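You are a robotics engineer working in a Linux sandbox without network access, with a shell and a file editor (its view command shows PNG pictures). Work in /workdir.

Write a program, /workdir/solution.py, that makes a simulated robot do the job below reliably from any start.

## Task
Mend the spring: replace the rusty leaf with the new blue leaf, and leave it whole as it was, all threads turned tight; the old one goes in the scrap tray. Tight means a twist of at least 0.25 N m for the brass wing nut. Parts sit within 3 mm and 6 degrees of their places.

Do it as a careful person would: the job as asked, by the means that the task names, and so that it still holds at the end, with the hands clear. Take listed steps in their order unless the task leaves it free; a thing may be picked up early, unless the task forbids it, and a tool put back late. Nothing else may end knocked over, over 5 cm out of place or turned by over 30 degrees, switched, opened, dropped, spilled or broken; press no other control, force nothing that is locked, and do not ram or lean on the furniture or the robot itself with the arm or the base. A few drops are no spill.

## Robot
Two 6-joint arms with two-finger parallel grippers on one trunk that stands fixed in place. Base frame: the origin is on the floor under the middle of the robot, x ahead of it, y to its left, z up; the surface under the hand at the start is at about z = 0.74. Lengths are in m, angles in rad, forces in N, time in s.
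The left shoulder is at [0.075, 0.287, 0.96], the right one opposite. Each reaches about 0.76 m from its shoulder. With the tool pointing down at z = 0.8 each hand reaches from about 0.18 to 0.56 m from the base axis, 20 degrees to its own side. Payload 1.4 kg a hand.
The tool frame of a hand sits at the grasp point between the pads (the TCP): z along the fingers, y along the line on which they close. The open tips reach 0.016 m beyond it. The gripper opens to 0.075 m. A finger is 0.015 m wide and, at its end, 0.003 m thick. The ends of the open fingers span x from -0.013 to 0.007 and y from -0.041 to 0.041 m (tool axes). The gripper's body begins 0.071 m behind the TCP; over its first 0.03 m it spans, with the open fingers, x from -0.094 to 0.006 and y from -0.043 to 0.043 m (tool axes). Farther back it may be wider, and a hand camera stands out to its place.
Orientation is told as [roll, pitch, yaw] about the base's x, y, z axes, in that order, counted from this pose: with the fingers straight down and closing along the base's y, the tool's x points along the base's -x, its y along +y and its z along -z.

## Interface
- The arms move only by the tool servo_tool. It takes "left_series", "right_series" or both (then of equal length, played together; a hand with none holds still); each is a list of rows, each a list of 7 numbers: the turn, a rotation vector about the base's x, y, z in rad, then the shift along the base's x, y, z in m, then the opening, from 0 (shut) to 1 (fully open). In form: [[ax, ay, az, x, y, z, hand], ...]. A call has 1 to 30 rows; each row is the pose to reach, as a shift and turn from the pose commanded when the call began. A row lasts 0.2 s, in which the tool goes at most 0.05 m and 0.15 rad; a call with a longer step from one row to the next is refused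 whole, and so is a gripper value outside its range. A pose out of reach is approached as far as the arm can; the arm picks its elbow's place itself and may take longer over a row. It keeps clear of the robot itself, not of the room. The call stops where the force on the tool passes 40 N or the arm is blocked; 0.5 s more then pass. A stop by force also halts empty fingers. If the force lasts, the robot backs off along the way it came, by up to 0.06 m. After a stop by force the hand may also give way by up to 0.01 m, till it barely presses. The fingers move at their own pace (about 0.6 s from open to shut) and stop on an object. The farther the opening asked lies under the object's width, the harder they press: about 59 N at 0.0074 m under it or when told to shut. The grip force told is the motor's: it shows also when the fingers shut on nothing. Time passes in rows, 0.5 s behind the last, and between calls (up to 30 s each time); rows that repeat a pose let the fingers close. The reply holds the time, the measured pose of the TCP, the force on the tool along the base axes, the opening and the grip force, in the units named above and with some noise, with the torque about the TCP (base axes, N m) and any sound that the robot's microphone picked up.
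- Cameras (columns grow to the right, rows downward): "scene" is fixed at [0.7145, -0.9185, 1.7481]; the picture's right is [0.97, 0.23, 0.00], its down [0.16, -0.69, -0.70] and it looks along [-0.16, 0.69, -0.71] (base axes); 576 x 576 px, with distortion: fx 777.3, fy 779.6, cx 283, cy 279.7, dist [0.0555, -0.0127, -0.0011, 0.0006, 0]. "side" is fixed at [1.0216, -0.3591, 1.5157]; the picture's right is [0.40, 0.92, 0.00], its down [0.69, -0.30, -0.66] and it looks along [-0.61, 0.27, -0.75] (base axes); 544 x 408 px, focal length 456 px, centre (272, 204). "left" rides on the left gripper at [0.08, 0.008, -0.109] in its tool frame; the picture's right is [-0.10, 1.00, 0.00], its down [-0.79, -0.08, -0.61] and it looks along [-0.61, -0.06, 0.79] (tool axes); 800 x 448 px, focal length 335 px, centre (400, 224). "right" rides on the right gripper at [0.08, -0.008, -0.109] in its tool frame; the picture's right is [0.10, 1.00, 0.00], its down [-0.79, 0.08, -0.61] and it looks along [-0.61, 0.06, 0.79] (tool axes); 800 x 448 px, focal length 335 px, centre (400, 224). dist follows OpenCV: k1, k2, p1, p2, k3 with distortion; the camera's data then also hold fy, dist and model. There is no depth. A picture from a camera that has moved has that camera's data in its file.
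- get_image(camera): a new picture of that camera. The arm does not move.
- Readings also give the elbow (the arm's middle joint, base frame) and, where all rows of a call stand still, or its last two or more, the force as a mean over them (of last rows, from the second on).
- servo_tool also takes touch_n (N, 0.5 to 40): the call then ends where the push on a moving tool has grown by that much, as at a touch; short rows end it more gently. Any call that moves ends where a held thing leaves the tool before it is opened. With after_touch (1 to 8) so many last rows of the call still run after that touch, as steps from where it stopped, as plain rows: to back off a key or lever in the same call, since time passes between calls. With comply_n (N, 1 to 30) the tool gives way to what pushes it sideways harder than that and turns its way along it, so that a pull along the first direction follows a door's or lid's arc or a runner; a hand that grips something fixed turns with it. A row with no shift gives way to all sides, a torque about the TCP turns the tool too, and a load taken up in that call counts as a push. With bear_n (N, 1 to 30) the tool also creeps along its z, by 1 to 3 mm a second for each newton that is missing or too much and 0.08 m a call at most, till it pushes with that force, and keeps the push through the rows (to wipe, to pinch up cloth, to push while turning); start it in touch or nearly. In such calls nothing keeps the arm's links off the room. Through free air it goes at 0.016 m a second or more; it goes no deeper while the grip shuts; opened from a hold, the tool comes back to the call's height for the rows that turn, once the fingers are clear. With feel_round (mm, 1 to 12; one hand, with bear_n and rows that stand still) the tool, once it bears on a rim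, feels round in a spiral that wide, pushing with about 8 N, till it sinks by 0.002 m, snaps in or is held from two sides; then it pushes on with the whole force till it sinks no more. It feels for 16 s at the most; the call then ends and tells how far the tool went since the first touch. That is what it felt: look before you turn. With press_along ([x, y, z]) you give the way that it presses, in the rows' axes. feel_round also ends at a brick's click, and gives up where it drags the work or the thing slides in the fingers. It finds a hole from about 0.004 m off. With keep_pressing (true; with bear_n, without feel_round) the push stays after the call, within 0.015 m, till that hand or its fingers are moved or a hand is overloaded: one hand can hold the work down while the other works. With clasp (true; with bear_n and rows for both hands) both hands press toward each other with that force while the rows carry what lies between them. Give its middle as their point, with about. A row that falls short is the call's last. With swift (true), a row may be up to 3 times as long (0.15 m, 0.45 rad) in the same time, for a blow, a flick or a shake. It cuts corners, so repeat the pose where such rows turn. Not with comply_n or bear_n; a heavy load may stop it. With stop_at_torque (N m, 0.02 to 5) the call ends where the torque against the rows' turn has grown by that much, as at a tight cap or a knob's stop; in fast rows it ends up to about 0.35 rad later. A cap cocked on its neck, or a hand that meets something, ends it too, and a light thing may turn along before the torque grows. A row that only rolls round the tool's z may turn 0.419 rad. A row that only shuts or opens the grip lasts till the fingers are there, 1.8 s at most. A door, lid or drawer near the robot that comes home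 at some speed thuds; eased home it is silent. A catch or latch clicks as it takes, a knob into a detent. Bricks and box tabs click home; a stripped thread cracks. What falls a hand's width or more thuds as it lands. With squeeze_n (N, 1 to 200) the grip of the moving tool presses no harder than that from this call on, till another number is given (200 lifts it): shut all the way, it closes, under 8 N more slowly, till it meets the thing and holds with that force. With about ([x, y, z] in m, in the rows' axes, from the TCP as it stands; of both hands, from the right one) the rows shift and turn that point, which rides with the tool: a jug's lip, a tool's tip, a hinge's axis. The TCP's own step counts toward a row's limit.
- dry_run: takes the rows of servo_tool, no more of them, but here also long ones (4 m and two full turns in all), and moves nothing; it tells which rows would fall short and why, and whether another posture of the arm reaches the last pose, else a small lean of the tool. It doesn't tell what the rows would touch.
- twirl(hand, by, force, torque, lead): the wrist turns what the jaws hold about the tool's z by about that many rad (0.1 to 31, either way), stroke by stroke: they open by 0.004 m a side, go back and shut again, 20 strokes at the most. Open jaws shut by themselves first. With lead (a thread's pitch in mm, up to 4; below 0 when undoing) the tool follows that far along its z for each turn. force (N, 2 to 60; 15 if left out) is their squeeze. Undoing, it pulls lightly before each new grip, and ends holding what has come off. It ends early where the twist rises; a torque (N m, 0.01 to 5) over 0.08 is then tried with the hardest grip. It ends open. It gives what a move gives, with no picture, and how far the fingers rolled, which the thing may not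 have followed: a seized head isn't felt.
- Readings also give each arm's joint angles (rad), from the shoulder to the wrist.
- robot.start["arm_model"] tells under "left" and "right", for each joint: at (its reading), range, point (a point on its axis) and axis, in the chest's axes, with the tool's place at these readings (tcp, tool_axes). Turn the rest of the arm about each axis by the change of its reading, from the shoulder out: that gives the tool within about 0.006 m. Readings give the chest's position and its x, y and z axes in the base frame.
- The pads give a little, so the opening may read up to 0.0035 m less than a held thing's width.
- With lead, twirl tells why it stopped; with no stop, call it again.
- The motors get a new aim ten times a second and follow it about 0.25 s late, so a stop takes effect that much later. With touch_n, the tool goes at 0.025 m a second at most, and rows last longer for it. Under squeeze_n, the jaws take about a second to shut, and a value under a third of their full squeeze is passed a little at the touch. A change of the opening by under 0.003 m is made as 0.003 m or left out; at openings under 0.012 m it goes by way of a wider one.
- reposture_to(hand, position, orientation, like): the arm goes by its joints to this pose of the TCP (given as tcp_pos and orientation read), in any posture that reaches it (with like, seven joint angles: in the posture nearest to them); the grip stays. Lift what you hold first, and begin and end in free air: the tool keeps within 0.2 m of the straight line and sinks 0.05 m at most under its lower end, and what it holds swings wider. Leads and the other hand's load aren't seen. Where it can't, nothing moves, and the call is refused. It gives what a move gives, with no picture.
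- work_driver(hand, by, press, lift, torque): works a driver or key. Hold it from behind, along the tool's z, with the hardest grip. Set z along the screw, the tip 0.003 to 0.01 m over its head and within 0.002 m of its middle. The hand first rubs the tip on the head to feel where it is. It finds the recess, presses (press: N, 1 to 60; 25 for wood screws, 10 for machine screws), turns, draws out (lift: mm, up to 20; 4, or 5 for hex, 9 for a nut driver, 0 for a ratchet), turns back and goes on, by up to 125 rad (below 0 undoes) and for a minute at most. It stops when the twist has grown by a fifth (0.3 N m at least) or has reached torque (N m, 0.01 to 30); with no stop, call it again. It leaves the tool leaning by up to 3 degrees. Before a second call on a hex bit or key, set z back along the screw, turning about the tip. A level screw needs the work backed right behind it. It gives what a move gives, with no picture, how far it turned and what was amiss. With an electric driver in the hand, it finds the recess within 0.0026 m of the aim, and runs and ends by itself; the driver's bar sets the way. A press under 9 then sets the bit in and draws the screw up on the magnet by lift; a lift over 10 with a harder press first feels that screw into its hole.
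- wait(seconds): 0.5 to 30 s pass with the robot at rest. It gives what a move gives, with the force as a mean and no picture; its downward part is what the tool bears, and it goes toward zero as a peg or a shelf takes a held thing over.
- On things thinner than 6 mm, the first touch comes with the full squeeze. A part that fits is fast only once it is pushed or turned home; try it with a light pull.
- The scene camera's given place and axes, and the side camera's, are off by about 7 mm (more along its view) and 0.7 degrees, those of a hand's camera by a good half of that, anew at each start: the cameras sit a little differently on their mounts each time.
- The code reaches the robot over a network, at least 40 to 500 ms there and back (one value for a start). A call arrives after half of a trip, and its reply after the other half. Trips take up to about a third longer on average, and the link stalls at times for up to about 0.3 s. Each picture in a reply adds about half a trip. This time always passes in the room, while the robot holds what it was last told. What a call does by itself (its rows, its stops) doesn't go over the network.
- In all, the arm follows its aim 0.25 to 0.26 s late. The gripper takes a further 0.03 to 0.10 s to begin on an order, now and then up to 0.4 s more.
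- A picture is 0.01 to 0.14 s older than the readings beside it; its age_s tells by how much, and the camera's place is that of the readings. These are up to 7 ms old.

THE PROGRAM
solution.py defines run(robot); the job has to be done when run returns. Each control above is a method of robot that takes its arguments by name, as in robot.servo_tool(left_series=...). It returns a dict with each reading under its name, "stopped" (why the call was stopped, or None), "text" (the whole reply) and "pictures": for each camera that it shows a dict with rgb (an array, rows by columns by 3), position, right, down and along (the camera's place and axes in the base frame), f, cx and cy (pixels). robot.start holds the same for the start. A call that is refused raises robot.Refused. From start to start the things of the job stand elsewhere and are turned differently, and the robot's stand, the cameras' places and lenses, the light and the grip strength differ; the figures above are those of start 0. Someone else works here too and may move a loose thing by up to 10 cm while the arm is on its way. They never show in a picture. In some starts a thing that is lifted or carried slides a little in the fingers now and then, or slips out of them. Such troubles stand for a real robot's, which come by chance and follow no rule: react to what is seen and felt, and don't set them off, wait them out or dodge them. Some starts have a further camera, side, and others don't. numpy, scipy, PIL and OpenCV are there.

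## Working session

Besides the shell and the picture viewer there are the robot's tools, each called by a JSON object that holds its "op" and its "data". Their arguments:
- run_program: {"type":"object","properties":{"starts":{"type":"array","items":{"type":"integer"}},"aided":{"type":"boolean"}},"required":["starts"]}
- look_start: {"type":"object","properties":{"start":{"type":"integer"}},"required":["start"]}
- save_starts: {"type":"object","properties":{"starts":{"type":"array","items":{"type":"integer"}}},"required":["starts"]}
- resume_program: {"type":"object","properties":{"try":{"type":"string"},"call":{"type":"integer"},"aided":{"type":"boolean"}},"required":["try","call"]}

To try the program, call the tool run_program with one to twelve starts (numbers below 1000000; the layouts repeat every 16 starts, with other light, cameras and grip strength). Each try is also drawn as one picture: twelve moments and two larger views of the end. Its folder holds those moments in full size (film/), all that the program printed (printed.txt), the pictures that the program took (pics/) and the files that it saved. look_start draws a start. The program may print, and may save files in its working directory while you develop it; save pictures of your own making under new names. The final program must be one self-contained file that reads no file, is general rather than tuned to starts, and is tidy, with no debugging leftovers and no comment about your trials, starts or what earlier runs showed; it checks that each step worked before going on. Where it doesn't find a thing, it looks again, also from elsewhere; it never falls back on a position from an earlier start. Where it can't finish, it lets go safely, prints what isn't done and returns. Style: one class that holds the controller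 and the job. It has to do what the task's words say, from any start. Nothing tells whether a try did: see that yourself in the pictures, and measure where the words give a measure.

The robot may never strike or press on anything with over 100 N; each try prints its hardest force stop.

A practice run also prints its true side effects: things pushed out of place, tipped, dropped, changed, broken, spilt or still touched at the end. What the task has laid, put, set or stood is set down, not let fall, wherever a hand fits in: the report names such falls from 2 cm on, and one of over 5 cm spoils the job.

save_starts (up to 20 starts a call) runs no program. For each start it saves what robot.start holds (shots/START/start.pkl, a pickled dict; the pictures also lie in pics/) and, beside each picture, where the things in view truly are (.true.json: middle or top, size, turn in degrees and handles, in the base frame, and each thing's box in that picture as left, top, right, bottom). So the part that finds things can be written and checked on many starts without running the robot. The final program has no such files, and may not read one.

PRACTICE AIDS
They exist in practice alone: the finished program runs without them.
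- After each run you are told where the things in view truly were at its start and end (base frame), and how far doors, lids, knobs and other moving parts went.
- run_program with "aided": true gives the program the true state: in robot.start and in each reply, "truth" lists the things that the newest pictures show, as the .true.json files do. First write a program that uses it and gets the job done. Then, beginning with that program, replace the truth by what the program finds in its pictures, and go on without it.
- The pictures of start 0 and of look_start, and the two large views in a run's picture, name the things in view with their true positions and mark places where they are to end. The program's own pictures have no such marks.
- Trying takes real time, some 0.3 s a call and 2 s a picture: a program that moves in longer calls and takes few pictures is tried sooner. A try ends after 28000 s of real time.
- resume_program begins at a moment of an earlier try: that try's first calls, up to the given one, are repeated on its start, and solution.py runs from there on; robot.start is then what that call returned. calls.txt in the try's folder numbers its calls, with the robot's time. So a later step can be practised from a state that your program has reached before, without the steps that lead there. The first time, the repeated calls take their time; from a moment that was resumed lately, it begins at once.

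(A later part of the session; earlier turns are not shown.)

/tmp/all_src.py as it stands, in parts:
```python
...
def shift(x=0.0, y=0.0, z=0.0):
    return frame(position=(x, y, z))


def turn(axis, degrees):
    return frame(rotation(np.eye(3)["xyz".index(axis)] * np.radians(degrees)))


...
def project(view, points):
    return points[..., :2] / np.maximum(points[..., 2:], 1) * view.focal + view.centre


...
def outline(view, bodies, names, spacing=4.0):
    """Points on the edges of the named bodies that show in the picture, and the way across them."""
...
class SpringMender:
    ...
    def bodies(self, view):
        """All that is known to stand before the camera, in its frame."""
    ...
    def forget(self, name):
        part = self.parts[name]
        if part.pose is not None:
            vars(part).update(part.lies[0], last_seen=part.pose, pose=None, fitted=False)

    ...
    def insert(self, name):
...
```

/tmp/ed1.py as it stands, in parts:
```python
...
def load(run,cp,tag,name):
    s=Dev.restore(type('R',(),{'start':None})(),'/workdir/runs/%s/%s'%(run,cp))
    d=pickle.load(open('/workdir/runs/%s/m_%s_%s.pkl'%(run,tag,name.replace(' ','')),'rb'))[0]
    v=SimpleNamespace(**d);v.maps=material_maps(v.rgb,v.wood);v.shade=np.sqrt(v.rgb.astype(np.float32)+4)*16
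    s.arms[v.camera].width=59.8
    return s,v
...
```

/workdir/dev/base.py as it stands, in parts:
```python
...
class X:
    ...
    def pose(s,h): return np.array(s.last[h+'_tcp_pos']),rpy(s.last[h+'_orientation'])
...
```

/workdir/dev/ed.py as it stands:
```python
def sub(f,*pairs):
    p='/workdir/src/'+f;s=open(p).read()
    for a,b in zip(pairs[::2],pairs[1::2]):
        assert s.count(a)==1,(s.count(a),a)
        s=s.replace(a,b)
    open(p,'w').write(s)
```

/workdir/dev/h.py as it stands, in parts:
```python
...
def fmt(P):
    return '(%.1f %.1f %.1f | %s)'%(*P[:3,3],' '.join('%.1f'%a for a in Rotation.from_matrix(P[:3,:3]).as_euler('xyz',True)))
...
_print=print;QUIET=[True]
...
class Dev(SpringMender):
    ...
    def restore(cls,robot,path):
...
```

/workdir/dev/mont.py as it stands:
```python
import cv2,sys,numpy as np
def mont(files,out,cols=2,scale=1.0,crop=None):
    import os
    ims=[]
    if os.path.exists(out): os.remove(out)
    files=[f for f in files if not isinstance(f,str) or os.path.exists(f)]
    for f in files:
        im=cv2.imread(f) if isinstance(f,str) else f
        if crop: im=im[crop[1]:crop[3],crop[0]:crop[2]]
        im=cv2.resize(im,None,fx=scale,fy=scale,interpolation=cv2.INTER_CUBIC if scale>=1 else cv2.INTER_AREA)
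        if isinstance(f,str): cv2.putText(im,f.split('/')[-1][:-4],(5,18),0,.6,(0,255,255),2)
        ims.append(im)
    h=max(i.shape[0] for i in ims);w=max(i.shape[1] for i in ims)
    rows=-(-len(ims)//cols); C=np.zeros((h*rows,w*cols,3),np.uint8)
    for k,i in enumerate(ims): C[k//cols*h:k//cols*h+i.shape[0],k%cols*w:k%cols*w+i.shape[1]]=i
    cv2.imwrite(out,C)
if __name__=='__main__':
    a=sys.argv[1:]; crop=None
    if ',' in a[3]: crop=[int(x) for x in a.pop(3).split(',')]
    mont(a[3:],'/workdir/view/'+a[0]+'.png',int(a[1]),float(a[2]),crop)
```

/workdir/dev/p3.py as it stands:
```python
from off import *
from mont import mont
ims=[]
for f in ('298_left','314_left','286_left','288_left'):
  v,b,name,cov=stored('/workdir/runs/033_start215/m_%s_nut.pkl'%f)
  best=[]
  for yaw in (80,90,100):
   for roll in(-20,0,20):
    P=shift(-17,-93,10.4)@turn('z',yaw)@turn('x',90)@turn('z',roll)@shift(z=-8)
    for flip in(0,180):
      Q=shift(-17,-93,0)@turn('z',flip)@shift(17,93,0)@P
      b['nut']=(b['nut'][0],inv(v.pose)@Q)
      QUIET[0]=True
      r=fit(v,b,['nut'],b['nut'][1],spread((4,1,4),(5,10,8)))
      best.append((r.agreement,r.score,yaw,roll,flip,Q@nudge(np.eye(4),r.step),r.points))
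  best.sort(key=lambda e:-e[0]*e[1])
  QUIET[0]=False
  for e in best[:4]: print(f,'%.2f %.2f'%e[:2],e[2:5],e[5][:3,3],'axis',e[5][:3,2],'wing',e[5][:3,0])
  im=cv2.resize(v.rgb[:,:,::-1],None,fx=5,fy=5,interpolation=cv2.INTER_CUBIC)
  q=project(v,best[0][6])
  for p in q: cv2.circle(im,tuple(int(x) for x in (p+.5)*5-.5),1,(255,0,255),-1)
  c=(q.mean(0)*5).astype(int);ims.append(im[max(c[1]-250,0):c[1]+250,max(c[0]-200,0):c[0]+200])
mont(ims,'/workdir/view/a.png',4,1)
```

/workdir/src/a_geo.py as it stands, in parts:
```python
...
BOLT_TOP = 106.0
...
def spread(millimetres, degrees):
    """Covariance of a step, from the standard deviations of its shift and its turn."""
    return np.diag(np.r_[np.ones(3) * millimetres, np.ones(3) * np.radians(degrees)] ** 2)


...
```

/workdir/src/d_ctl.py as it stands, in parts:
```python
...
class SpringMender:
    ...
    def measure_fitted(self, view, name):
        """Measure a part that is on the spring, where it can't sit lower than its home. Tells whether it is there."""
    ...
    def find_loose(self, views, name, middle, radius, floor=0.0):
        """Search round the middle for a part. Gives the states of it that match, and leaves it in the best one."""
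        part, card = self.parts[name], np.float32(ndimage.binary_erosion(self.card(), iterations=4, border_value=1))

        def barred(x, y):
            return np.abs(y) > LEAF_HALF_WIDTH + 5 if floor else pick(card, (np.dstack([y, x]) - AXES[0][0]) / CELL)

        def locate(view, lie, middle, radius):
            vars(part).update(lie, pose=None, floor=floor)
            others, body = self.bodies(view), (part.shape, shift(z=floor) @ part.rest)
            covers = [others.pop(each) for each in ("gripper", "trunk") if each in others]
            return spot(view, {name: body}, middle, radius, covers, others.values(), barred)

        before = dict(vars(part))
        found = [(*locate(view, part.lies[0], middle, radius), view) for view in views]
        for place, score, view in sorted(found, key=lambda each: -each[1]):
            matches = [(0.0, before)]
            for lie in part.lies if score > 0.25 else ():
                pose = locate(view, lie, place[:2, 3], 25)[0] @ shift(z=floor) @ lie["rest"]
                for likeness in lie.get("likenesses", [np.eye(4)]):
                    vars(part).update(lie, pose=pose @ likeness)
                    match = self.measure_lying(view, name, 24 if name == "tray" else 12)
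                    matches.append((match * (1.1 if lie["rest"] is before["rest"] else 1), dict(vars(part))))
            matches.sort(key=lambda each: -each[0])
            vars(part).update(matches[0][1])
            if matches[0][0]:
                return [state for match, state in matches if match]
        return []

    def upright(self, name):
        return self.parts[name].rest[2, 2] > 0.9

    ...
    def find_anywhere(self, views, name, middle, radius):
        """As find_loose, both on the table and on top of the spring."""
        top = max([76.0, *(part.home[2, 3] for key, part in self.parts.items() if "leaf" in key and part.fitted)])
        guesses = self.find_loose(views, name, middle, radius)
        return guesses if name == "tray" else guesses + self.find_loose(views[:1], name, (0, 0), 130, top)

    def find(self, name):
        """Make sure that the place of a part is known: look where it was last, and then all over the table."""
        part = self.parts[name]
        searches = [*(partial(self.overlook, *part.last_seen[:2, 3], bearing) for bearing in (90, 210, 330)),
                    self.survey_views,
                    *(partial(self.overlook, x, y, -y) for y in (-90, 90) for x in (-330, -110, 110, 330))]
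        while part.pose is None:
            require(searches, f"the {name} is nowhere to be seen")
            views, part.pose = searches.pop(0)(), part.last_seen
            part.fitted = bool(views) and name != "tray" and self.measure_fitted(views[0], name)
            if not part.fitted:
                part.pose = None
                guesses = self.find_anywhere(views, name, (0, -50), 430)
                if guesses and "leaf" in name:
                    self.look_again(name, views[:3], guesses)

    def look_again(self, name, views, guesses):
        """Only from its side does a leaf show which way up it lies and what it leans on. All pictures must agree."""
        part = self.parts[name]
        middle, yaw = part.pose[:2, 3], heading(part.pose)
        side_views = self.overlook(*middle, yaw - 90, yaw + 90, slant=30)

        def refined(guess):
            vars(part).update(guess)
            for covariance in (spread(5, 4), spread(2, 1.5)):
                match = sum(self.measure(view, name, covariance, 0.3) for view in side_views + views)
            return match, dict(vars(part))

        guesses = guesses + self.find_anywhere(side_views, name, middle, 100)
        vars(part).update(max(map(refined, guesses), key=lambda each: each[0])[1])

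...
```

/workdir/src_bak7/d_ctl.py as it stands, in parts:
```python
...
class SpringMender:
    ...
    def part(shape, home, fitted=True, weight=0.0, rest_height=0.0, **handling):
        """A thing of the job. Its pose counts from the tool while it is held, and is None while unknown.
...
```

```bash
cd /workdir; cat /tmp/ed1.py; sed -n 1,60p /tmp/p3.py; ls runs/076_start1415 | tr '\n' ' '
```

```text
import sys; sys.path.insert(0,'/workdir/dev')
from h import *
from h import _print
import h
os.chdir('/tmp')
def load(run,cp,tag,name):
    s=Dev.restore(type('R',(),{'start':None})(),'/workdir/runs/%s/%s'%(run,cp))
    d=pickle.load(open('/workdir/runs/%s/m_%s_%s.pkl'%(run,tag,name.replace(' ','')),'rb'))[0]
    v=SimpleNamespace(**d);v.maps=material_maps(v.rgb,v.wood);v.shade=np.sqrt(v.rgb.astype(np.float32)+4)*16
    s.arms[v.camera].width=59.8
    return s,v
if __name__=='__main__':
  for run,cp,tag in [('061_start1015','cp_r228.pkl','230_left'),('061_start1015','cp_r228.pkl','236_left'),('061_start1015','cp_r240.pkl','242_left'),('061_start1013','cp_r250.pkl','252_left'),('061_start1013','cp_r250.pkl','254_left'),('061_start1013','cp_r250.pkl','258_left'),('061_start1013','cp_r250.pkl','271_left')]:
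    try: s,v=load(run,cp,tag,'rusty leaf')
    except Exception as e: _print(run,tag,e);continue
    open('log.txt','w');t=time.time()
    r=s.find_on_spring(v,'rusty leaf');p=s.parts['rusty leaf']
    _print(run,tag,r,p.fitted,p.floor,p.width,None if p.pose is None else fmt(p.pose),'%.0fs'%(time.time()-t))
    for l in open('log.txt'):
        if 'meas' in l and ' 0.00 ' not in l: _print(l[:90].rstrip())
import sys; sys.path.insert(0,'/tmp')
from ed1 import *
from h import _print
C=pickle.load(open('/tmp/cases.pkl','rb'))
extra=[('070_start1204',246,'blue leaf',['248_left','253_left'],(0,[-83.5,88,38,180,-21,-55]),0),('070_start1204',246,'blue leaf',['248_left','286_left'],(0,[-83.5,88,38,180,-21,-55]),0),('070_start1204',246,'blue leaf',['253_left','286_left'],(0,[-83.5,88,38,180,-21,-55]),0)]
C=extra+[c for c in C[::-1] if c[0][:3]>'045']
k=int(sys.argv[1]);os.makedirs('/tmp/w%d'%k,exist_ok=True);os.chdir('/tmp/w%d'%k)
for run,cp,name,tags,truth,w in C[k::2]:
    if len(tags)<2 or truth is None: continue
    try: s,v=load(run,'cp_r%d.pkl'%cp,tags[0],name);v2=load(run,'cp_r%d.pkl'%cp,tags[1],name)[1]
    except Exception as e: _print(run,cp,'load',str(e)[:40]);continue
    s.daring=0;p=s.parts[name];t=time.time()
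    if p.pose is not None: continue
    s.arms[v2.camera].width=59.8
    Q=[[v],[v2]];s.overlook=lambda *a,**k:Q.pop(0)
    try: s.find(name)
    except IndexError: _print(run,cp,'not in first');continue
    a=p.pose
    T=truth[1];d=norm(p.pose[:3,3]-T[:3]);R=Rotation.from_euler('xyz',T[3:],True).as_matrix();up=R[2,2]*p.pose[2,2]>0
    _print(run[:3],run[9:],cp,name[:4],'ok' if d<7 and up else 'BAD %s true %s'%(fmt(p.pose),T),'%.0fs'%(time.time()-t),flush=True)
calls.txt cp_1.pkl cp_10.pkl cp_11.pkl cp_12.pkl cp_13.pkl cp_14.pkl cp_2.pkl cp_3.pkl cp_4.pkl cp_5.pkl cp_6.pkl cp_7.pkl cp_8.pkl cp_9.pkl film film.png log.pkl log.txt m_010_scene_tray.pkl m_012_left_blueleaf.pkl m_015_left_blueleaf.pkl m_017_left_blueleaf.pkl m_029_left_blueleaf.pkl m_031_left_leftpin.pkl m_037_left_leftpin.pkl m_046_left_leftpin.pkl m_049_right_rightpin.pkl m_054_right_rightpin.pkl m_063_right_rightpin.pkl m_066_left_nut.pkl m_076_left_nut.pkl m_084_left_nut.pkl m_092_left_nut.pkl m_100_left_nut.pkl m_109_left_nut.pkl m_117_left_nut.pkl m_129_left_nut.pkl m_139_left_nut.pkl m_149_left_nut.pkl m_162_left_nut.pkl m_172_left_nut.pkl m_182_left_nut.pkl m_187_left_nut.pkl m_197_left_nut.pkl m_199_left_shortleaf.pkl m_207_left_shortleaf.pkl m_218_left_shortleaf.pkl m_221_left_rustyleaf.pkl m_227_left_rustyleaf.pkl m_227_left_tray.pkl m_238_left_rustyleaf.pkl m_240_left_blueleaf.pkl m_242_left_blueleaf.pkl m_248_left_blueleaf.pkl m_250_left_blueleaf.pkl m_258_left_blueleaf.pkl m_267_left_blueleaf.pkl m_269_left_shortleaf.pkl m_271_left_shortleaf.pkl m_276_left_shortleaf.pkl m_278_left_shortleaf.pkl m_286_left_shortleaf.pkl m_294_left_shortleaf.pkl m_296_left_nut.pkl m_298_left_nut.pkl m_308_left_nut.pkl m_321_left_nut.pkl m_324_left_nut.pkl m_330_left_nut.pkl m_336_left_nut.pkl m_346_left_nut.pkl m_358_left_nut.pkl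 m_366_left_nut.pkl m_374_left_nut.pkl m_382_left_nut.pkl m_390_left_nut.pkl m_400_left_nut.pkl m_408_left_nut.pkl m_416_left_nut.pkl m_426_left_nut.pkl m_435_left_nut.pkl m_460_left_nut.pkl m_462_left_leftpin.pkl m_464_left_leftpin.pkl m_471_left_leftpin.pkl m_482_left_leftpin.pkl m_499_left_leftpin.pkl m_501_left_leftpin.pkl m_510_left_leftpin.pkl m_513_right_rightpin.pkl m_515_right_rightpin.pkl m_531_right_rightpin.pkl m_546_right_rightpin.pkl m_572_left_rightpin.pkl ov_000_left.jpg ov_000_right.jpg ov_003_left.jpg ov_005_left.jpg ov_008_left.jpg ov_010_scene.jpg ov_011_right.jpg ov_012_left.jpg ov_013_side.jpg ov_015_left.jpg ov_017_left.jpg ov_029_left.jpg ov_031_left.jpg ov_037_left.jpg ov_046_left.jpg ov_049_right.jpg ov_054_right.jpg ov_063_right.jpg ov_066_left.jpg ov_076_left.jpg ov_084_left.jpg ov_092_left.jpg ov_100_left.jpg ov_109_left.jpg ov_117_left.jpg ov_129_left.jpg ov_139_left.jpg ov_149_left.jpg ov_162_left.jpg ov_172_left.jpg ov_182_left.jpg ov_187_left.jpg ov_197_left.jpg ov_199_left.jpg ov_207_left.jpg ov_218_left.jpg ov_221_left.jpg ov_227_left.jpg ov_238_left.jpg ov_240_left.jpg ov_242_left.jpg ov_248_left.jpg ov_250_left.jpg ov_258_left.jpg ov_267_left.jpg ov_269_left.jpg ov_271_left.jpg ov_276_left.jpg ov_278_left.jpg ov_286_left.jpg ov_294_left.jpg ov_296_left.jpg ov_298_left.jpg ov_308_left.jpg ov_321_left.jpg ov_324_left.jpg ov_330_left.jpg ov_336_left.jpg ov_346_left.jpg ov_358_left.jpg ov_366_left.jpg ov_374_left.jpg ov_382_left.jpg ov_390_left.jpg ov_400_left.jpg ov_408_left.jpg ov_416_left.jpg ov_426_left.jpg ov_435_left.jpg ov_460_left.jpg ov_462_left.jpg ov_464_left.jpg ov_471_left.jpg ov_482_left.jpg ov_499_left.jpg ov_501_left.jpg ov_510_left.jpg ov_513_right.jpg ov_515_right.jpg ov_531_right.jpg ov_546_right.jpg ov_572_left.jpg pics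 printed.txt solution.py 
```

```bash
cd /workdir; cat dev/h.py
```

```text
"""dev harness: loads src, logs fits and moves"""
import sys,pickle,json,time,os,glob
sys.path.insert(0,'/workdir/dev')
SRC=''.join(open(f).read() for f in sorted(glob.glob('/workdir/src/*.py')))
open('/tmp/all_src.py','w').write(SRC)
exec(compile(SRC,'/tmp/all_src.py','exec'))
np.set_printoptions(precision=2,suppress=True,linewidth=200)
def fmt(P):
    return '(%.1f %.1f %.1f | %s)'%(*P[:3,3],' '.join('%.1f'%a for a in Rotation.from_matrix(P[:3,:3]).as_euler('xyz',True)))
def fg(g): return '[%.1f %.1f %.1f | %.2f %.2f %.2f]'%(*g[:3],*np.degrees(g[3:]))
_print=print;QUIET=[True]
def print(*a,**k):
    if QUIET[0]:
        with open('log.txt','a') as f: _print(*a,file=f)
    else: _print(*a,**k)
FITS=[];_fit=fit
def fit(view,bodies,names,anchor,cov,riders=()):
    t=time.time();r=_fit(view,bodies,names,anchor,cov,riders);
    print('    fit',getattr(view,'tag',''),names[0],'n',len(r.points),'score %.2f agree %.2f'%(r.score,r.agreement),fg(r.step),'%.1fs'%(time.time()-t))
    if hasattr(view,'tag'):
        if not hasattr(view,'ov'): view.ov=cv2.resize((255*(view.rgb[:,:,::-1]/255.)**.8).astype(np.uint8),None,fx=2,fy=2,interpolation=cv2.INTER_CUBIC)
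        for q in project(view,r.points): cv2.circle(view.ov,tuple(int(v*16) for v in (q+.5)*2-.5),14,(0,255,255) if 'stand' in names else (255,0,255),-1,cv2.LINE_AA,4)
        cv2.imwrite('ov_%s.jpg'%view.tag,view.ov,[1,88])
    return r
_rp=read_picture;TAG=[None]
def read_picture(p,*a):
    v=_rp(p,*a)
    if TAG[0]: v.tag=TAG[0];TAG[0]=None
    return v
class Spy:
    def __init__(s,r,n=0): s._r=r;s.start=r.start;s.Refused=getattr(r,'Refused',Exception);s.n=n;s.log=[]
    def __getattr__(s,name):
        f=getattr(s._r,name)
        def g(**k):
            s.n+=1;r=f(**k);s.log.append((s.n,name,k,{a:b for a,b in r.items() if a not in('pictures','arm_model')}));s.last=r;return r
        return g
class Dev(SpringMender):
    verbose=True
    def look(s,camera,picture=None):
        TAG[0]='%03d_%s'%(s.robot.n+(picture is None),camera);return super().look(camera,picture)
    def truth(s):
        T=s.robot.last.get('truth',[]) if hasattr(s.robot,'last') else []
        return T
    def learn(s,node,true_pose,cov):
        if not hasattr(s,'allsight'): s.allsight=[]
        s.allsight.append(node);node.call=s.robot.n;super().learn(node,true_pose,cov)
    def measure(s,view,name,cov,*a):
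        if QUIET[0] and hasattr(view,'tag'): pickle.dump(({k:v for k,v in vars(view).items() if k not in('maps','shade','ov')},s.bodies(view),name,cov),open('m_%s_%s.pkl'%(view.tag,name.replace(' ','')),'wb'))
        r=super().measure(view,name,cov,*a);print('    meas',name,'%.2f'%r,fmt(s.place_of(name)),('in hand '+fmt(s.parts[name].pose)) if any(a.held==name for a in s.arms.values()) else '');return r
    def drive(s,hand,*goals,**k):
        r=super().drive(hand,*goals,**k)
        if s.verbose or r: print('  #%d t%.0f %s -> (%.0f %.0f %.0f) off'%(s.robot.n,s.reply['time'],hand[0],*goals[-1][:3,3]),fg(gap(goals[-1],s.tool(hand))),'F',(s.base[:3,:3]@s.reply[hand+'_force']).round(0),'M',(s.base[:3,:3]@s.reply[hand+'_moment']).round(2),'w %.1f'%s.arms[hand].width,r or '','SHORT' if s.fell_short() else '')
        return r
    def set_opening(s,hand,o):
        super().set_opening(hand,o);w=s.arms[hand].width;print('  #%d open %s %.0f -> %.1f f %.0f'%(s.robot.n,hand,o,w,s.reply[hand+'_grasp_force']));return w
    def checkpoint(s,name):
        print('== checkpoint',name,'call',s.robot.n)
        pickle.dump((s.robot.n,{k:v for k,v in s.__dict__.items() if k!='robot'}),open('cp_%s.pkl'%name,'wb'))
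    @classmethod
    def restore(cls,robot,path):
        n,d=pickle.load(open(path,'rb'));s=cls.__new__(cls);s.__dict__.update(d);s.robot=Spy(robot,n)
        fresh=SpringMender(type('R',(),{'start':pickle.load(open('/workdir/shots/0/start.pkl','rb'))}))
        for k,p in fresh.parts.items():
            for a in ('pose','fitted','spot','last_seen','floor'): setattr(p,a,getattr(s.parts[k],a,getattr(p,a)))
            if np.ndim(p.last_seen)<2: p.last_seen=shift(*p.last_seen)
            if 'leaf' in k: vars(p).update(min(p.lies,key=lambda l:norm(l['rest']-s.parts[k].rest)))
            if k=='nut' and hasattr(s,'strokes'):
                p.grips[:]=s.parts[k].lies[0]['grips'] if hasattr(s.parts[k],'lies') else s.parts[k].grips;p.fitters=[s.strokes.hand]
                if hasattr(s.parts[k],'lies'): vars(p).update(min(p.lies,key=lambda l:norm(l['rest']-s.parts[k].rest)))
        s.parts=fresh.parts
        for k,v in fresh.__dict__.items(): s.__dict__.setdefault(k,v)
        if not s.woods:
            for f in glob.glob(os.path.dirname(path)+'/pics/000_*.png'):
                p=json.load(open(f[:-4]+'.json'));p['rgb']=cv2.imread(f)[:,:,::-1];s.woods[f.split('_')[-1][:-4]]=read_picture(p).wood
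        for h in HANDS:
            s.arms[h].limits=fresh.arms[h].limits*0+s.arms[h].limits;s.arms[h].limits[0,2]=LEAST_ELBOW
            for k,v in vars(fresh.arms[h]).items(): vars(s.arms[h]).setdefault(k,v)
        return s
    def dump(s): pickle.dump((s.robot.log,getattr(s,'allsight',[]),s.base,s.arms),open('log.pkl','wb'))
```

```bash
cd /workdir; cat > /tmp/r1.py <<'E'
import sys; sys.path.insert(0,'/tmp')
from ed1 import *
from h import _print
os.makedirs('/tmp/w0',exist_ok=True);os.chdir('/tmp/w0');open('log.txt','w')
s=Dev.restore(type('R',(),{'start':None})(),'/workdir/runs/076_start1415/cp_6.pkl')
def pic(tag):
    f='/workdir/runs/075_start1415/pics/'+tag
    p=json.load(open(f+'.json'));p['rgb']=cv2.imread(f+'.png')[:,:,::-1].copy();return p
def look(tag,w=59.8):
    cam=tag.split('_')[1];s.arms[cam].width=w;s.robot.n=int(tag[:3])
    return s.look(cam,pic(tag))
name='rusty leaf';p=s.parts[name]
def show(t): _print(t,None if p.pose is None else fmt(p.pose),'floor',p.floor,'w',p.width,flush=True)
def find(a,b):
    s.forget(name);Q=[a,b];s.overlook=lambda *a,**k:[look(Q.pop(0))]
    s.find(name);show('find %s %s'%(a,b))
def sight(tag,reach):
    v=look(tag,53);s.look_=s.look;s.look=lambda h:v
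    try: s.sight('left',name,reach)
    except Exception as e: _print('  ',e)
    del s.look;show('sight '+tag)
if __name__=='__main__':
    find('279_right','283_left');sight('287_left',30) if 0 else None
    find('287_left','290_left');sight('292_left',30)
    find('295_left','300_left');sight('303_left',30);sight('305_left',30)
E
python3 /tmp/r1.py; sed -n 236,262p runs/075_start1415/calls.txt | tr '\n' ';'
```

```text
find 279_right 283_left (18.0 17.3 100.4 | 4.1 -1.5 -20.5) floor 0.0 w 35.0
find 287_left 290_left (34.0 -1.2 106.3 | -4.0 6.2 -13.9) floor 0.0 w 35.0
sight 292_left (1.3 0.6 113.9 | 0.1 6.2 0.9) floor 0.0 w 35.0
find 295_left 300_left (-0.7 1.3 110.9 | 0.7 4.8 2.8) floor 0.0 w 35.0
sight 303_left (0.4 0.5 85.5 | -0.9 -1.8 0.0) floor 0.0 w 35.0
sight 305_left (0.7 1.0 112.7 | 2.0 7.8 1.0) floor 0.0 w 35.0
236 622.7 s servo_tool;237 628.1 s servo_tool;238 633.4 s servo_tool;239 633.9 s get_image;240 643.2 s servo_tool;241 647.5 s servo_tool;242 647.9 s get_image;243 651.6 s wait;244 653.5 s servo_tool;245 658.9 s servo_tool;246 659.3 s get_image;247 681.8 s servo_tool;248 682.3 s get_image;249 713.9 s servo_tool;250 714.3 s get_image;251 726.3 s servo_tool;252 726.7 s get_image;253 738.3 s servo_tool;254 738.8 s get_image;255 752.5 s wait;256 757.5 s servo_tool;257 757.9 s get_image;258 765.5 s servo_tool;259 765.9 s get_image;260 769.5 s servo_tool;261 769.9 s get_image;262 773.0 s servo_tool;
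```

```bash
cd /tmp/w0; grep -c . log.txt; grep "meas" log.txt | grep -v " 0.00 " | cut -c1-90 | head -50; cat > /tmp/r2.py <<'E'
from r1 import *
from h import _print
import h
def draw(v,name):
    im=np.ascontiguousarray(v.rgb[:,:,::-1]).astype(np.uint8)
    for nm,col in((name,(255,0,255)),('stand',(0,255,255))):
        pts,_=outline(v,s.bodies(v),[nm],3.0)
        for q in project(v,pts): cv2.circle(im,tuple(int(a) for a in q),1,col,-1)
    return im
if __name__=='__main__':
    ims=[]
    for tag,P in (('287_left',shift(34,-1,106)@turn('z',-14)@turn('y',6)),('300_left',shift(0,1,111)@turn('y',5)),('305_left',shift(0,1,112)@turn('y',7.8)),('279_right',shift(85,0,100)@turn('y',12))):
        s.forget(name);v=look(tag);p.pose=P;ims.append(draw(v,name))
    cv2.imwrite('/workdir/view/a.png',np.vstack([np.hstack(ims[:2]),np.hstack(ims[2:])]))
E
cd /tmp; python3 r2.py
```

```text
32
    meas rusty leaf 0.45 (18.0 17.3 100.4 | 4.1 -1.5 -20.5) 
    meas rusty leaf 0.42 (34.0 -1.2 106.3 | -4.0 6.2 -13.9) 
    meas rusty leaf 0.65 (1.3 0.6 113.9 | 0.1 6.2 0.9) 
    meas rusty leaf 0.49 (-0.7 1.3 110.9 | 0.7 4.8 2.8) 
    meas rusty leaf 0.39 (0.4 0.5 85.5 | -0.9 -1.8 0.0) 
    meas rusty leaf 0.39 (0.7 1.0 112.7 | 2.0 7.8 1.0) 
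```

View /workdir/view/a.png

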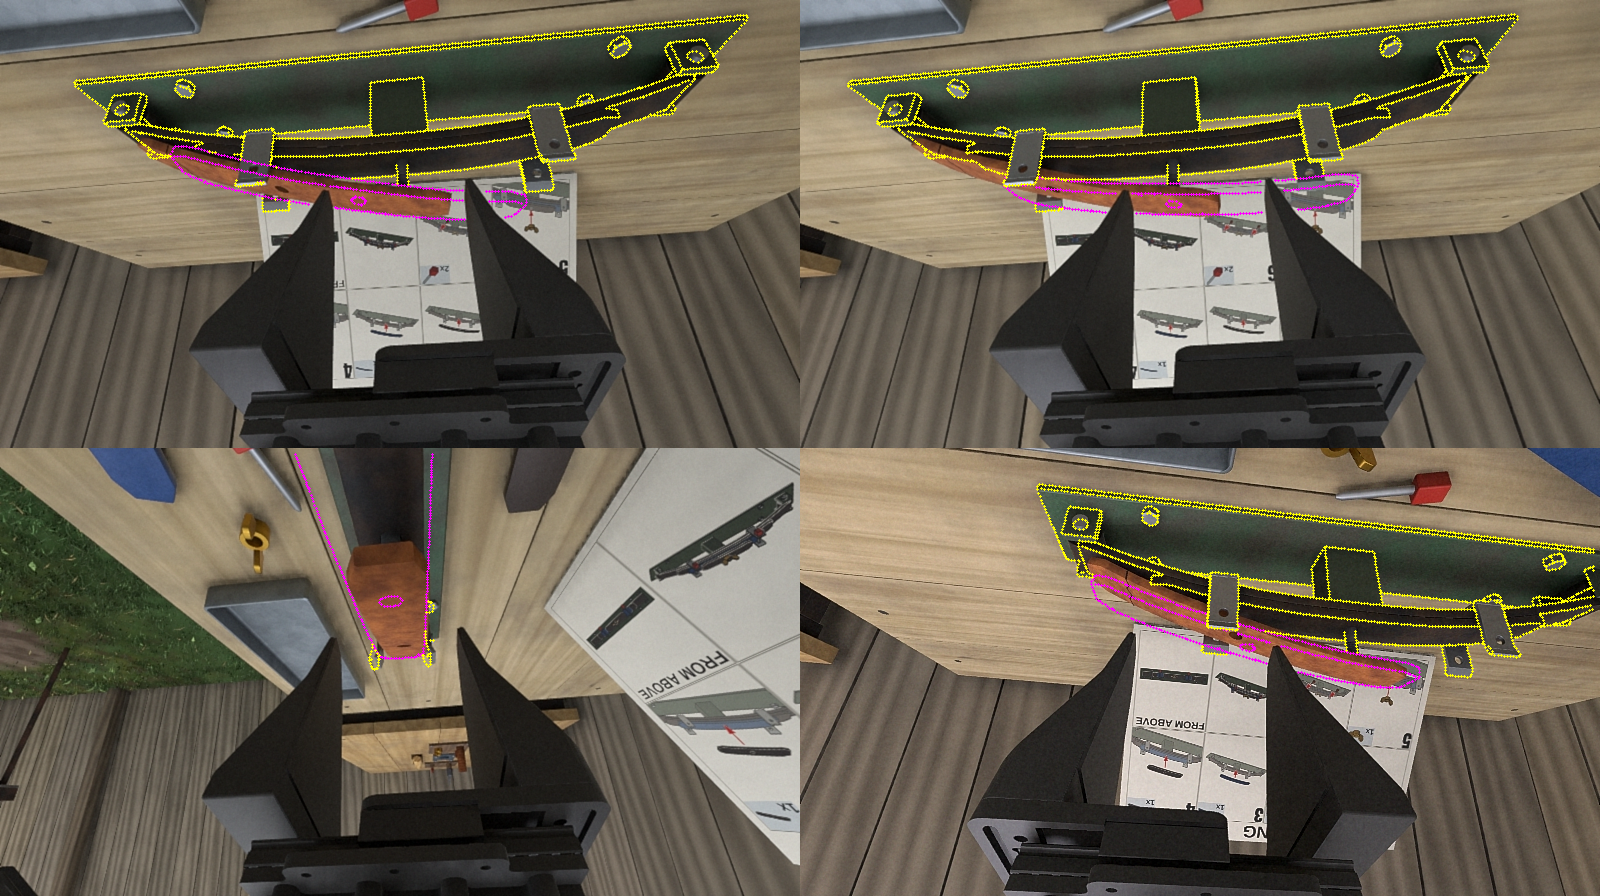

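```bash
cd /workdir; cat > /tmp/e1.py <<'E'
import sys; sys.path.insert(0,'/workdir/dev')
from ed import sub
sub('d_ctl.py','''            part.fitted = bool(views) and name != "tray" and self.measure_fitted(views[0], name)
            if not part.fitted:
                part.pose = None
                guesses = self.find_anywhere(views, name, (0, -50), 430)
                if guesses and "leaf" in name:
                    self.look_again(name, views[:3], guesses)
''','''            seated = bool(views) and name != "tray" and self.measure_fitted(views[0], name)
            guesses, part.pose = ([dict(vars(part))], part.pose) if seated else ([], None)
            if "leaf" in name or not seated:
                guesses += self.find_anywhere(views, name, (0, -50), 430)
            if "leaf" in name and guesses:
                self.look_again(name, views[:3], guesses)
                seated = norm(part.pose[:2, 3]) < 5 and -5 < part.pose[2, 3] - part.home[2, 3] < 12
            part.fitted = seated and self.upright(name)
''')
E
python3 /tmp/e1.py; grep -n "^BOLT_TOP\|^LEAF_\|leaf_part(" src/*.py; cat > /tmp/r3.py <<'E'
from r1 import *
from h import _print
for a,b in (('279_right','287_left'),('279_right','283_left'),('287_left','290_left'),('300_left','290_left'),('295_left','300_left'),('292_left','287_left')):
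    p.pose=shift(30,0,125)@turn('z',-15);t=time.time();find(a,b);_print('  fitted',p.fitted,'%.0fs'%(time.time()-t))
    P=dict(vars(p))
    for tag in ('283_left','292_left','303_left','305_left'):
        vars(p).update(P);sight(tag,30)
E
cd /tmp; python3 r3.py
```

```text
src/a_geo.py:35:BOLT_TOP = 106.0
src/a_geo.py:36:LEAF_THICKNESS = 8.0
src/a_geo.py:37:LEAF_HALF_WIDTH = 17.3
src/a_geo.py:49:LEAF_BITE = 5.7
src/d_ctl.py:18:def leaf_part(half_length, material, top, rest_height, fitted=True):
src/d_ctl.py:85:            "rusty leaf": leaf_part(130, RUST, 84, 17.4),
src/d_ctl.py:86:            "short leaf": leaf_part(85, DARK, 92, 11.2),
src/d_ctl.py:87:            "blue leaf": leaf_part(130, BLUE, 84, 17.4, fitted=False),
find 279_right 287_left (95.5 -2.0 91.5 | 0.2 -16.4 -179.5) floor 76.0 w 35.0
  fitted False 61s
sight 283_left (96.3 -0.1 89.9 | -0.8 -16.5 -179.0) floor 76.0 w 35.0
sight 292_left (94.0 1.6 91.3 | -0.6 -16.6 -179.2) floor 76.0 w 35.0
sight 303_left (95.6 -1.3 91.1 | 0.6 -16.8 179.5) floor 76.0 w 35.0
sight 305_left (96.7 -0.8 89.2 | 0.0 -16.7 179.9) floor 76.0 w 35.0
find 279_right 283_left (95.7 -1.6 91.2 | 0.1 -16.6 -179.4) floor 76.0 w 35.0
  fitted False 54s
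sight 283_left (96.7 -0.1 89.6 | -0.9 -16.6 -179.0) floor 76.0 w 35.0
sight 292_left (95.3 0.2 90.6 | -0.6 -16.7 -179.7) floor 76.0 w 35.0
sight 303_left (94.3 -1.3 91.3 | 0.5 -16.9 179.6) floor 76.0 w 35.0
sight 305_left (95.9 -1.0 88.9 | -0.2 -16.7 179.9) floor 76.0 w 35.0
find 287_left 290_left (129.7 38.0 61.5 | 4.4 15.8 -5.1) floor 0.0 w 35.0
  fitted False 63s
   the rusty leaf is not where it was
sight 283_left None floor 0.0 w 35.0
sight 292_left (140.7 -18.5 17.3 | -0.0 0.3 5.3) floor 0.0 w 35.0
sight 303_left (176.7 -30.1 22.4 | -2.1 -5.6 -175.0) floor 0.0 w 35.0
sight 305_left (156.2 4.2 27.7 | -179.5 14.7 0.4) floor 0.0 w 35.0
find 300_left 290_left (159.8 84.4 27.6 | 28.8 14.8 -7.2) floor 0.0 w 35.0
  fitted False 49s
   the rusty leaf is not where it was
sight 283_left None floor 0.0 w 35.0
sight 292_left (128.0 -18.9 17.4 | 0.0 0.0 5.4) floor 0.0 w 35.0
sight 303_left (169.8 -27.6 28.4 | 4.3 6.8 4.8) floor 0.0 w 35.0
sight 305_left (159.3 2.7 49.9 | -1.1 11.6 -0.6) floor 0.0 w 35.0
find 295_left 300_left (-25.5 -2.6 109.1 | 1.8 -2.3 1.9) floor 0.0 w 35.0
  fitted False 37s
sight 283_left (106.1 -16.0 62.5 | -9.4 -6.2 -173.3) floor 0.0 w 35.0
sight 292_left (135.1 -18.7 17.4 | 0.0 0.0 5.4) floor 0.0 w 35.0
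sight 303_left (154.1 -34.7 17.4 | 0.0 0.1 6.8) floor 0.0 w 35.0
   the rusty leaf is not where it was
sight 305_left None floor 0.0 w 35.0
find 292_left 287_left (95.1 0.1 90.0 | 0.7 16.6 0.5) floor 76.0 w 35.0
  fitted False 42s
sight 283_left (97.1 -0.3 89.2 | 1.0 16.5 1.0) floor 76.0 w 35.0
sight 292_left (93.9 0.1 90.6 | 0.5 16.9 0.4) floor 76.0 w 35.0
sight 303_left (95.6 -1.5 90.2 | -0.0 16.8 -0.4) floor 76.0 w 35.0
sight 305_left (96.5 -1.0 89.4 | 0.3 16.7 -0.1) floor 76.0 w 35.0
```

```bash
cd /workdir; cat > /tmp/e1.py <<'E'
import sys; sys.path.insert(0,'/workdir/dev')
from ed import sub
sub('d_ctl.py','''                    vars(part).update(lie, pose=pose @ likeness)
''','''                    vars(part).update(lie, pose=pose @ likeness)
                    if floor:
                        part.pose[:3, 3] = pose[:3, 3]   # on the spring a leaf tips about its middle
''')
E
python3 /tmp/e1.py; cat > /tmp/r3.py <<'E'
from r1 import *
from h import _print
for a,b in (('287_left','290_left'),('300_left','290_left'),('295_left','300_left'),('303_left','300_left')):
    open('log.txt','w')
    p.pose=shift(30,0,125)@turn('z',-15);t=time.time();find(a,b);_print('  fitted',p.fitted,'%.0fs'%(time.time()-t))
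    L=[l[20:85].rstrip() for l in open('log.txt') if 'meas' in l and ' 0.00 ' not in l]
    if a=='287_left': _print('\n'.join(L[:40]))
E
cd /tmp; python3 r3.py
```

```text
find 287_left 290_left (63.0 7.3 95.2 | -0.2 12.0 -4.3) floor 76.0 w 35.0
  fitted False 51s
0.37 (-0.2 -0.6 113.0 | -1.6 -1.7 -22.4)
0.46 (70.8 159.4 17.3 | 90.0 -0.1 152.8)
0.51 (71.9 161.3 16.2 | 87.8 -1.4 155.2)
0.45 (70.8 159.2 17.3 | 90.0 -0.1 152.6)
0.51 (71.7 161.1 16.4 | 87.8 -1.2 154.7)
0.45 (70.8 159.2 17.3 | 90.0 -0.1 152.6)
0.51 (71.7 161.1 16.4 | 87.8 -1.2 154.7)
0.41 (64.1 11.7 93.5 | -0.0 0.3 -27.0)
0.41 (64.1 11.7 93.5 | -0.0 0.3 -27.0)
0.41 (64.1 11.7 93.5 | -0.0 0.3 -27.0)
0.54 (61.2 -6.4 102.2 | -2.8 10.2 -8.8)
0.49 (146.9 115.1 17.5 | 0.1 0.1 -32.7)
0.56 (150.2 100.2 23.9 | -0.2 4.3 -26.6)
0.45 (151.2 112.2 17.5 | 0.1 0.1 -33.5)
0.60 (151.1 101.7 23.0 | -0.1 4.8 -25.8)
0.51 (146.3 115.6 17.5 | 0.1 0.1 -32.8)
0.54 (150.1 103.4 22.2 | 0.2 3.2 -28.8)
0.60 (130.4 69.3 47.0 | -4.6 10.2 -14.4)
0.33 (58.1 12.8 93.4 | 0.2 0.1 -23.2)
0.37 (60.1 13.0 92.8 | 0.7 3.9 -17.3)
0.33 (58.1 12.8 93.4 | 0.2 0.1 -23.2)
0.37 (60.1 13.0 92.8 | 0.7 3.9 -17.3)
0.33 (58.1 12.8 93.4 | 0.2 0.1 -23.2)
0.37 (60.1 13.0 92.8 | 0.7 3.9 -17.3)
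0.31 (15.6 -5.1 111.9 | -3.5 2.6 -17.8)
0.31 (18.4 -5.2 112.6 | -3.5 2.8 -16.5)
0.30 (24.3 -10.5 112.7 | -3.3 3.6 -16.6)
0.24 (63.1 153.0 9.9 | 95.4 0.8 157.5)
0.53 (71.8 161.3 16.2 | 88.1 -1.5 155.2)
0.49 (71.6 162.0 16.2 | 86.9 -1.3 155.0)
0.25 (62.9 151.7 10.7 | 95.6 0.9 156.9)
0.54 (71.6 159.8 16.8 | 88.7 -1.0 154.3)
0.48 (71.5 160.7 16.8 | 87.0 -1.1 154.4)
0.25 (62.9 151.7 10.7 | 95.6 0.9 156.9)
0.54 (71.6 159.8 16.8 | 88.7 -1.0 154.3)
0.48 (71.5 160.7 16.8 | 87.0 -1.1 154.4)
0.41 (72.7 14.9 88.4 | 1.6 7.3 -12.7)
0.55 (64.6 -2.3 99.4 | -2.2 11.1 -7.3)
0.44 (67.1 -4.7 100.1 | -1.7 12.3 -4.2)
0.61 (61.7 -3.6 100.6 | -1.3 12.6 -3.2)
find 300_left 290_left (150.3 92.6 27.6 | 29.4 14.8 -5.2) floor 0.0 w 35.0
  fitted False 51s
find 295_left 300_left (151.9 -11.3 23.0 | 3.1 2.6 4.4) floor 0.0 w 35.0
  fitted False 42s
find 303_left 300_left (174.7 -24.5 23.3 | -3.5 -5.7 -174.0) floor 0.0 w 35.0
  fitted False 44s
```

```bash
cd /workdir; cat > /tmp/e1.py <<'E'
import sys; sys.path.insert(0,'/workdir/dev')
from ed import sub
sub('d_ctl.py','''                    if floor:
                        part.pose[:3, 3] = pose[:3, 3]   # on the spring a leaf tips about its middle
''','',
'''            for covariance in (spread(5, 4), spread(2, 1.5)):
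''','''            for covariance in (spread((14, 5, 5), 4), spread(2, 1.5)):
''',
'''        guesses = guesses + self.find_anywhere(side_views, name, middle, 100)
''','''        on_bolt = [dict(part.lies[0], floor=SPRING_TOP, pose=shift(x, 0, BOLT_TOP + 8 - abs(x) / 4.4) @ turn("y", x / 5.5))
                   for x in range(-100, 101, 25)]
        guesses = guesses + on_bolt + self.find_anywhere(side_views, name, middle, 100)
''',
'max([76.0, *(part','max([SPRING_TOP, *(part')
sub('a_geo.py','BOLT_TOP = 106.0\n','SPRING_TOP = 76.0\nBOLT_TOP = 106.0\n')
E
python3 /tmp/e1.py; sed -n 28,60p src/a_geo.py; cat > /tmp/r3.py <<'E'
from r1 import *
from h import _print
for a,b in (('287_left','290_left'),('300_left','290_left'),('295_left','300_left'),('303_left','300_left'),('279_right','287_left')):
    open('log.txt','w')
    p.pose=shift(30,0,125)@turn('z',-15);t=time.time();find(a,b);_print('  fitted',p.fitted,'%.0fs'%(time.time()-t))
E
cd /tmp; python3 r3.py
```

```text
    [(-0.12, 0.25, -0.20), (0.06, 0.06, 0.33)],
    [(0.87, 0.12, -0.67), (0.17, 0.09, 0.39)],
    [(0.19, -0.65, -0.85), (0.09, 0.22, 0.50)],
    [(0.37, -0.18, -0.58), (0.07, 0.07, 0.26)],
    [(-0.38, 0.62, -0.47), (0.09, 0.09, 0.28)]], np.float32)

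CLIP_X = 108.0
SPRING_TOP = 76.0
BOLT_TOP = 106.0
LEAF_THICKNESS = 8.0
LEAF_HALF_WIDTH = 17.3
PIN_HOLE_Z = 84.5
PIN_MOUTH_Y = -91.0
PIN_HOME_Y = -41.2
TRAY_FLOOR = 4.0
TRAY_RIM = 25.0
NUT_HUB = (0.0, 0.0, 4.0)
NUT_PITCH = 1.5
NUT_MIDWAY = 96.0
NUT_TIGHT = 0.6
DRAG_LIFT = 7.0
DRAG_PLAY = 10.0
LEAF_BITE = 5.7
AIMS = np.array([(0, 0), (1, 0), (-1, 0), (0, 1), (0, -1)]) * 1.3
DOWN, INWARD = np.array([(0, 0, -1.0), (0, 1.0, 0)])


# ---------------------------------------------------------------- poses

def frame(rotation=np.eye(3), position=(0, 0, 0)):
    pose = np.eye(4)
    pose[:3, :3], pose[:3, 3] = rotation, position
    return pose
find 287_left 290_left (95.0 -1.8 90.8 | -0.3 16.1 -0.8) floor 76.0 w 35.0
  fitted False 60s
find 300_left 290_left (95.1 -1.2 90.4 | -0.2 16.0 -0.9) floor 76.0 w 35.0
  fitted False 61s
find 295_left 300_left (93.7 3.7 89.1 | 0.3 16.6 1.3) floor 76.0 w 35.0
  fitted False 49s
find 303_left 300_left (94.6 3.1 89.6 | 0.0 16.7 1.0) floor 76.0 w 35.0
  fitted False 49s
find 279_right 287_left (95.4 -1.9 91.4 | 0.2 -16.4 -179.6) floor 76.0 w 35.0
  fitted False 62s
```

```bash
cd /tmp; (python3 p3.py 0 > p3_0.txt 2>&1 &) ; (python3 p3.py 1 > p3_1.txt 2>&1 &) ; cd /workdir; awk '/wait/{printf "%s:%s ",$1,$2}' runs/075_start1408/calls.txt; echo; awk '/get_image/{printf "%s:%s ",$1,$2}' runs/075_start1408/calls.txt | cut -c1-900; echo; ls runs/075_start1408/pics | grep png | tr '\n' ' '
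```

```text
236:622.4 486:1248.5 488:1251.7 490:1255.0 492:1258.2 494:1261.4 496:1264.6 
3:15.2 5:21.0 8:31.0 10:36.9 11:38.1 12:39.5 13:40.9 15:68.7 20:82.3 28:96.0 30:101.8 35:114.9 44:130.5 47:141.8 56:164.6 67:193.0 75:216.9 84:242.0 93:268.1 103:295.2 115:325.7 123:348.8 135:381.9 146:413.0 158:444.9 168:474.9 174:491.2 185:512.9 187:518.5 193:531.1 204:549.9 207:556.6 213:569.6 230:598.8 233:611.5 235:614.5 239:629.6 241:639.4 244:658.9 246:661.9 251:673.4 254:679.5 262:693.0 276:716.9 278:721.6 280:724.7 286:737.7 288:742.3 299:761.0 308:776.0 310:781.3 312:784.3 318:796.9 329:816.4 332:821.9 342:839.6 344:843.4 353:859.6 359:882.1 367:909.0 377:939.2 387:970.7 396:999.5 405:1028.1 415:1058.9 428:1093.6 443:1133.5 455:1165.6 467:1200.7 477:1229.7 500:1270.1 503:1282.7 505:1286.3 520:1316.4 530:1334.1 550:1377.4 553:1389.7 563:1414.7 566:1425.9 568:1429.5 574:1443.1 586:1464.3 604:1503.8 606:1518.8 608:1522.7 620:1544.0 623:1557.6 625:1561.0 631:1577.8 644:1600.3 

000_left.png 000_right.png 000_scene.png 000_side.png 005_left.png 008_left.png 012_left.png 015_scene.png 016_right.png 017_left.png 018_side.png 021_right.png 027_right.png 038_right.png 041_right.png 047_right.png 058_right.png 062_left.png 074_left.png 088_left.png 098_left.png 108_left.png 119_left.png 131_left.png 145_left.png 154_left.png 167_left.png 180_left.png 193_left.png 204_left.png 211_left.png 222_left.png 225_left.png 231_left.png 243_left.png 246_left.png 252_left.png 270_left.png 274_right.png 276_right.png 280_right.png 283_right.png 286_left.png 288_left.png 294_left.png 297_left.png 305_left.png 320_left.png 322_left.png 324_left.png 330_left.png 332_left.png 344_left.png 353_left.png 355_left.png 357_left.png 364_left.png 375_left.png 378_left.png 389_left.png 391_left.png 400_left.png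 407_left.png 415_left.png 426_left.png 436_left.png 446_left.png 455_left.png 466_left.png 480_left.png 495_left.png 508_left.png 520_left.png 531_left.png 554_left.png 558_right.png 560_right.png 575_right.png 585_right.png 606_left.png 609_right.png 619_left.png 623_right.png 625_right.png 631_right.png 643_right.png 662_left.png 664_left.png 666_left.png 678_left.png 681_right.png 683_right.png 689_right.png 703_right.png 
```

View /workdir/runs/075_start1408/film.png

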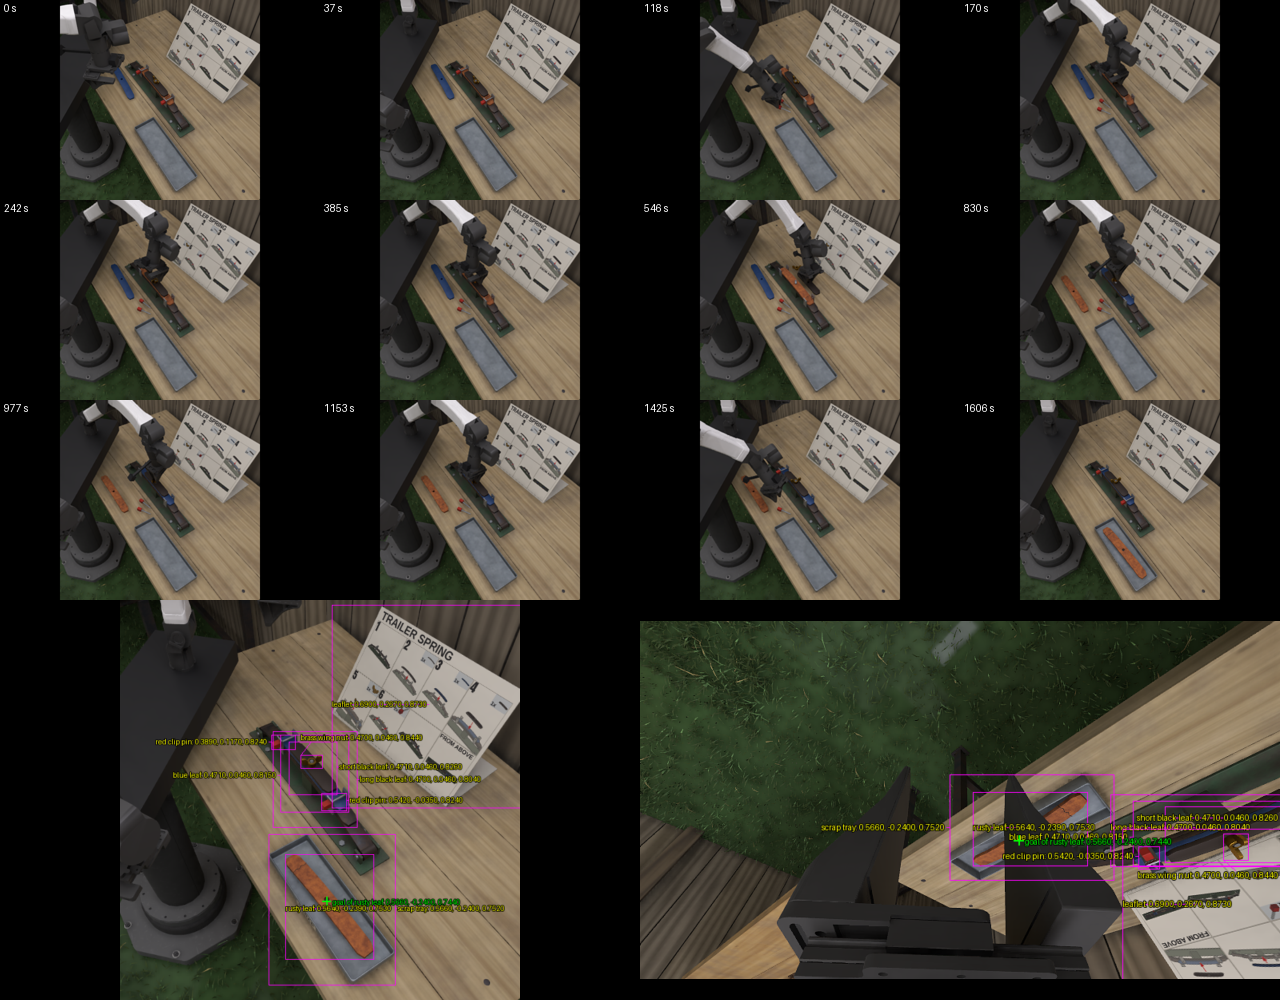

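```bash
sleep 560; cat /tmp/p3_0.txt /tmp/p3_1.txt | cut -c1-150
```

```text
070 1204 246 blue BAD (-84.8 92.0 23.1 | 170.9 -22.9 -56.0) true [-83.5, 88, 38, 180, -21, -55] 129s
070 1204 246 blue BAD (-46.7 66.3 17.9 | 89.7 -0.4 125.2) true [-83.5, 88, 38, 180, -21, -55] 103s
070 1211 199 shor ok 71s
070 1210 264 shor ok 77s
070 1209 190 shor ok 34s
070 1208 198 shor ok 73s
070 1204 246 blue ok 92s
070 1211 228 rust ok 160s
070 1210 329 rust BAD (96.1 -131.1 32.7 | 1.0 -5.8 0.9) true [102.6, -103.2, 17.9, -0.2, 0.3, -169.5] 52s
070 1209 205 rust ok 79s
070 1208 211 shor ok 16s
070_start1207 337 not in first
070_start1207 219 not in first
070 1206 255 rust ok 58s
070 1205 285 shor ok 79s
```

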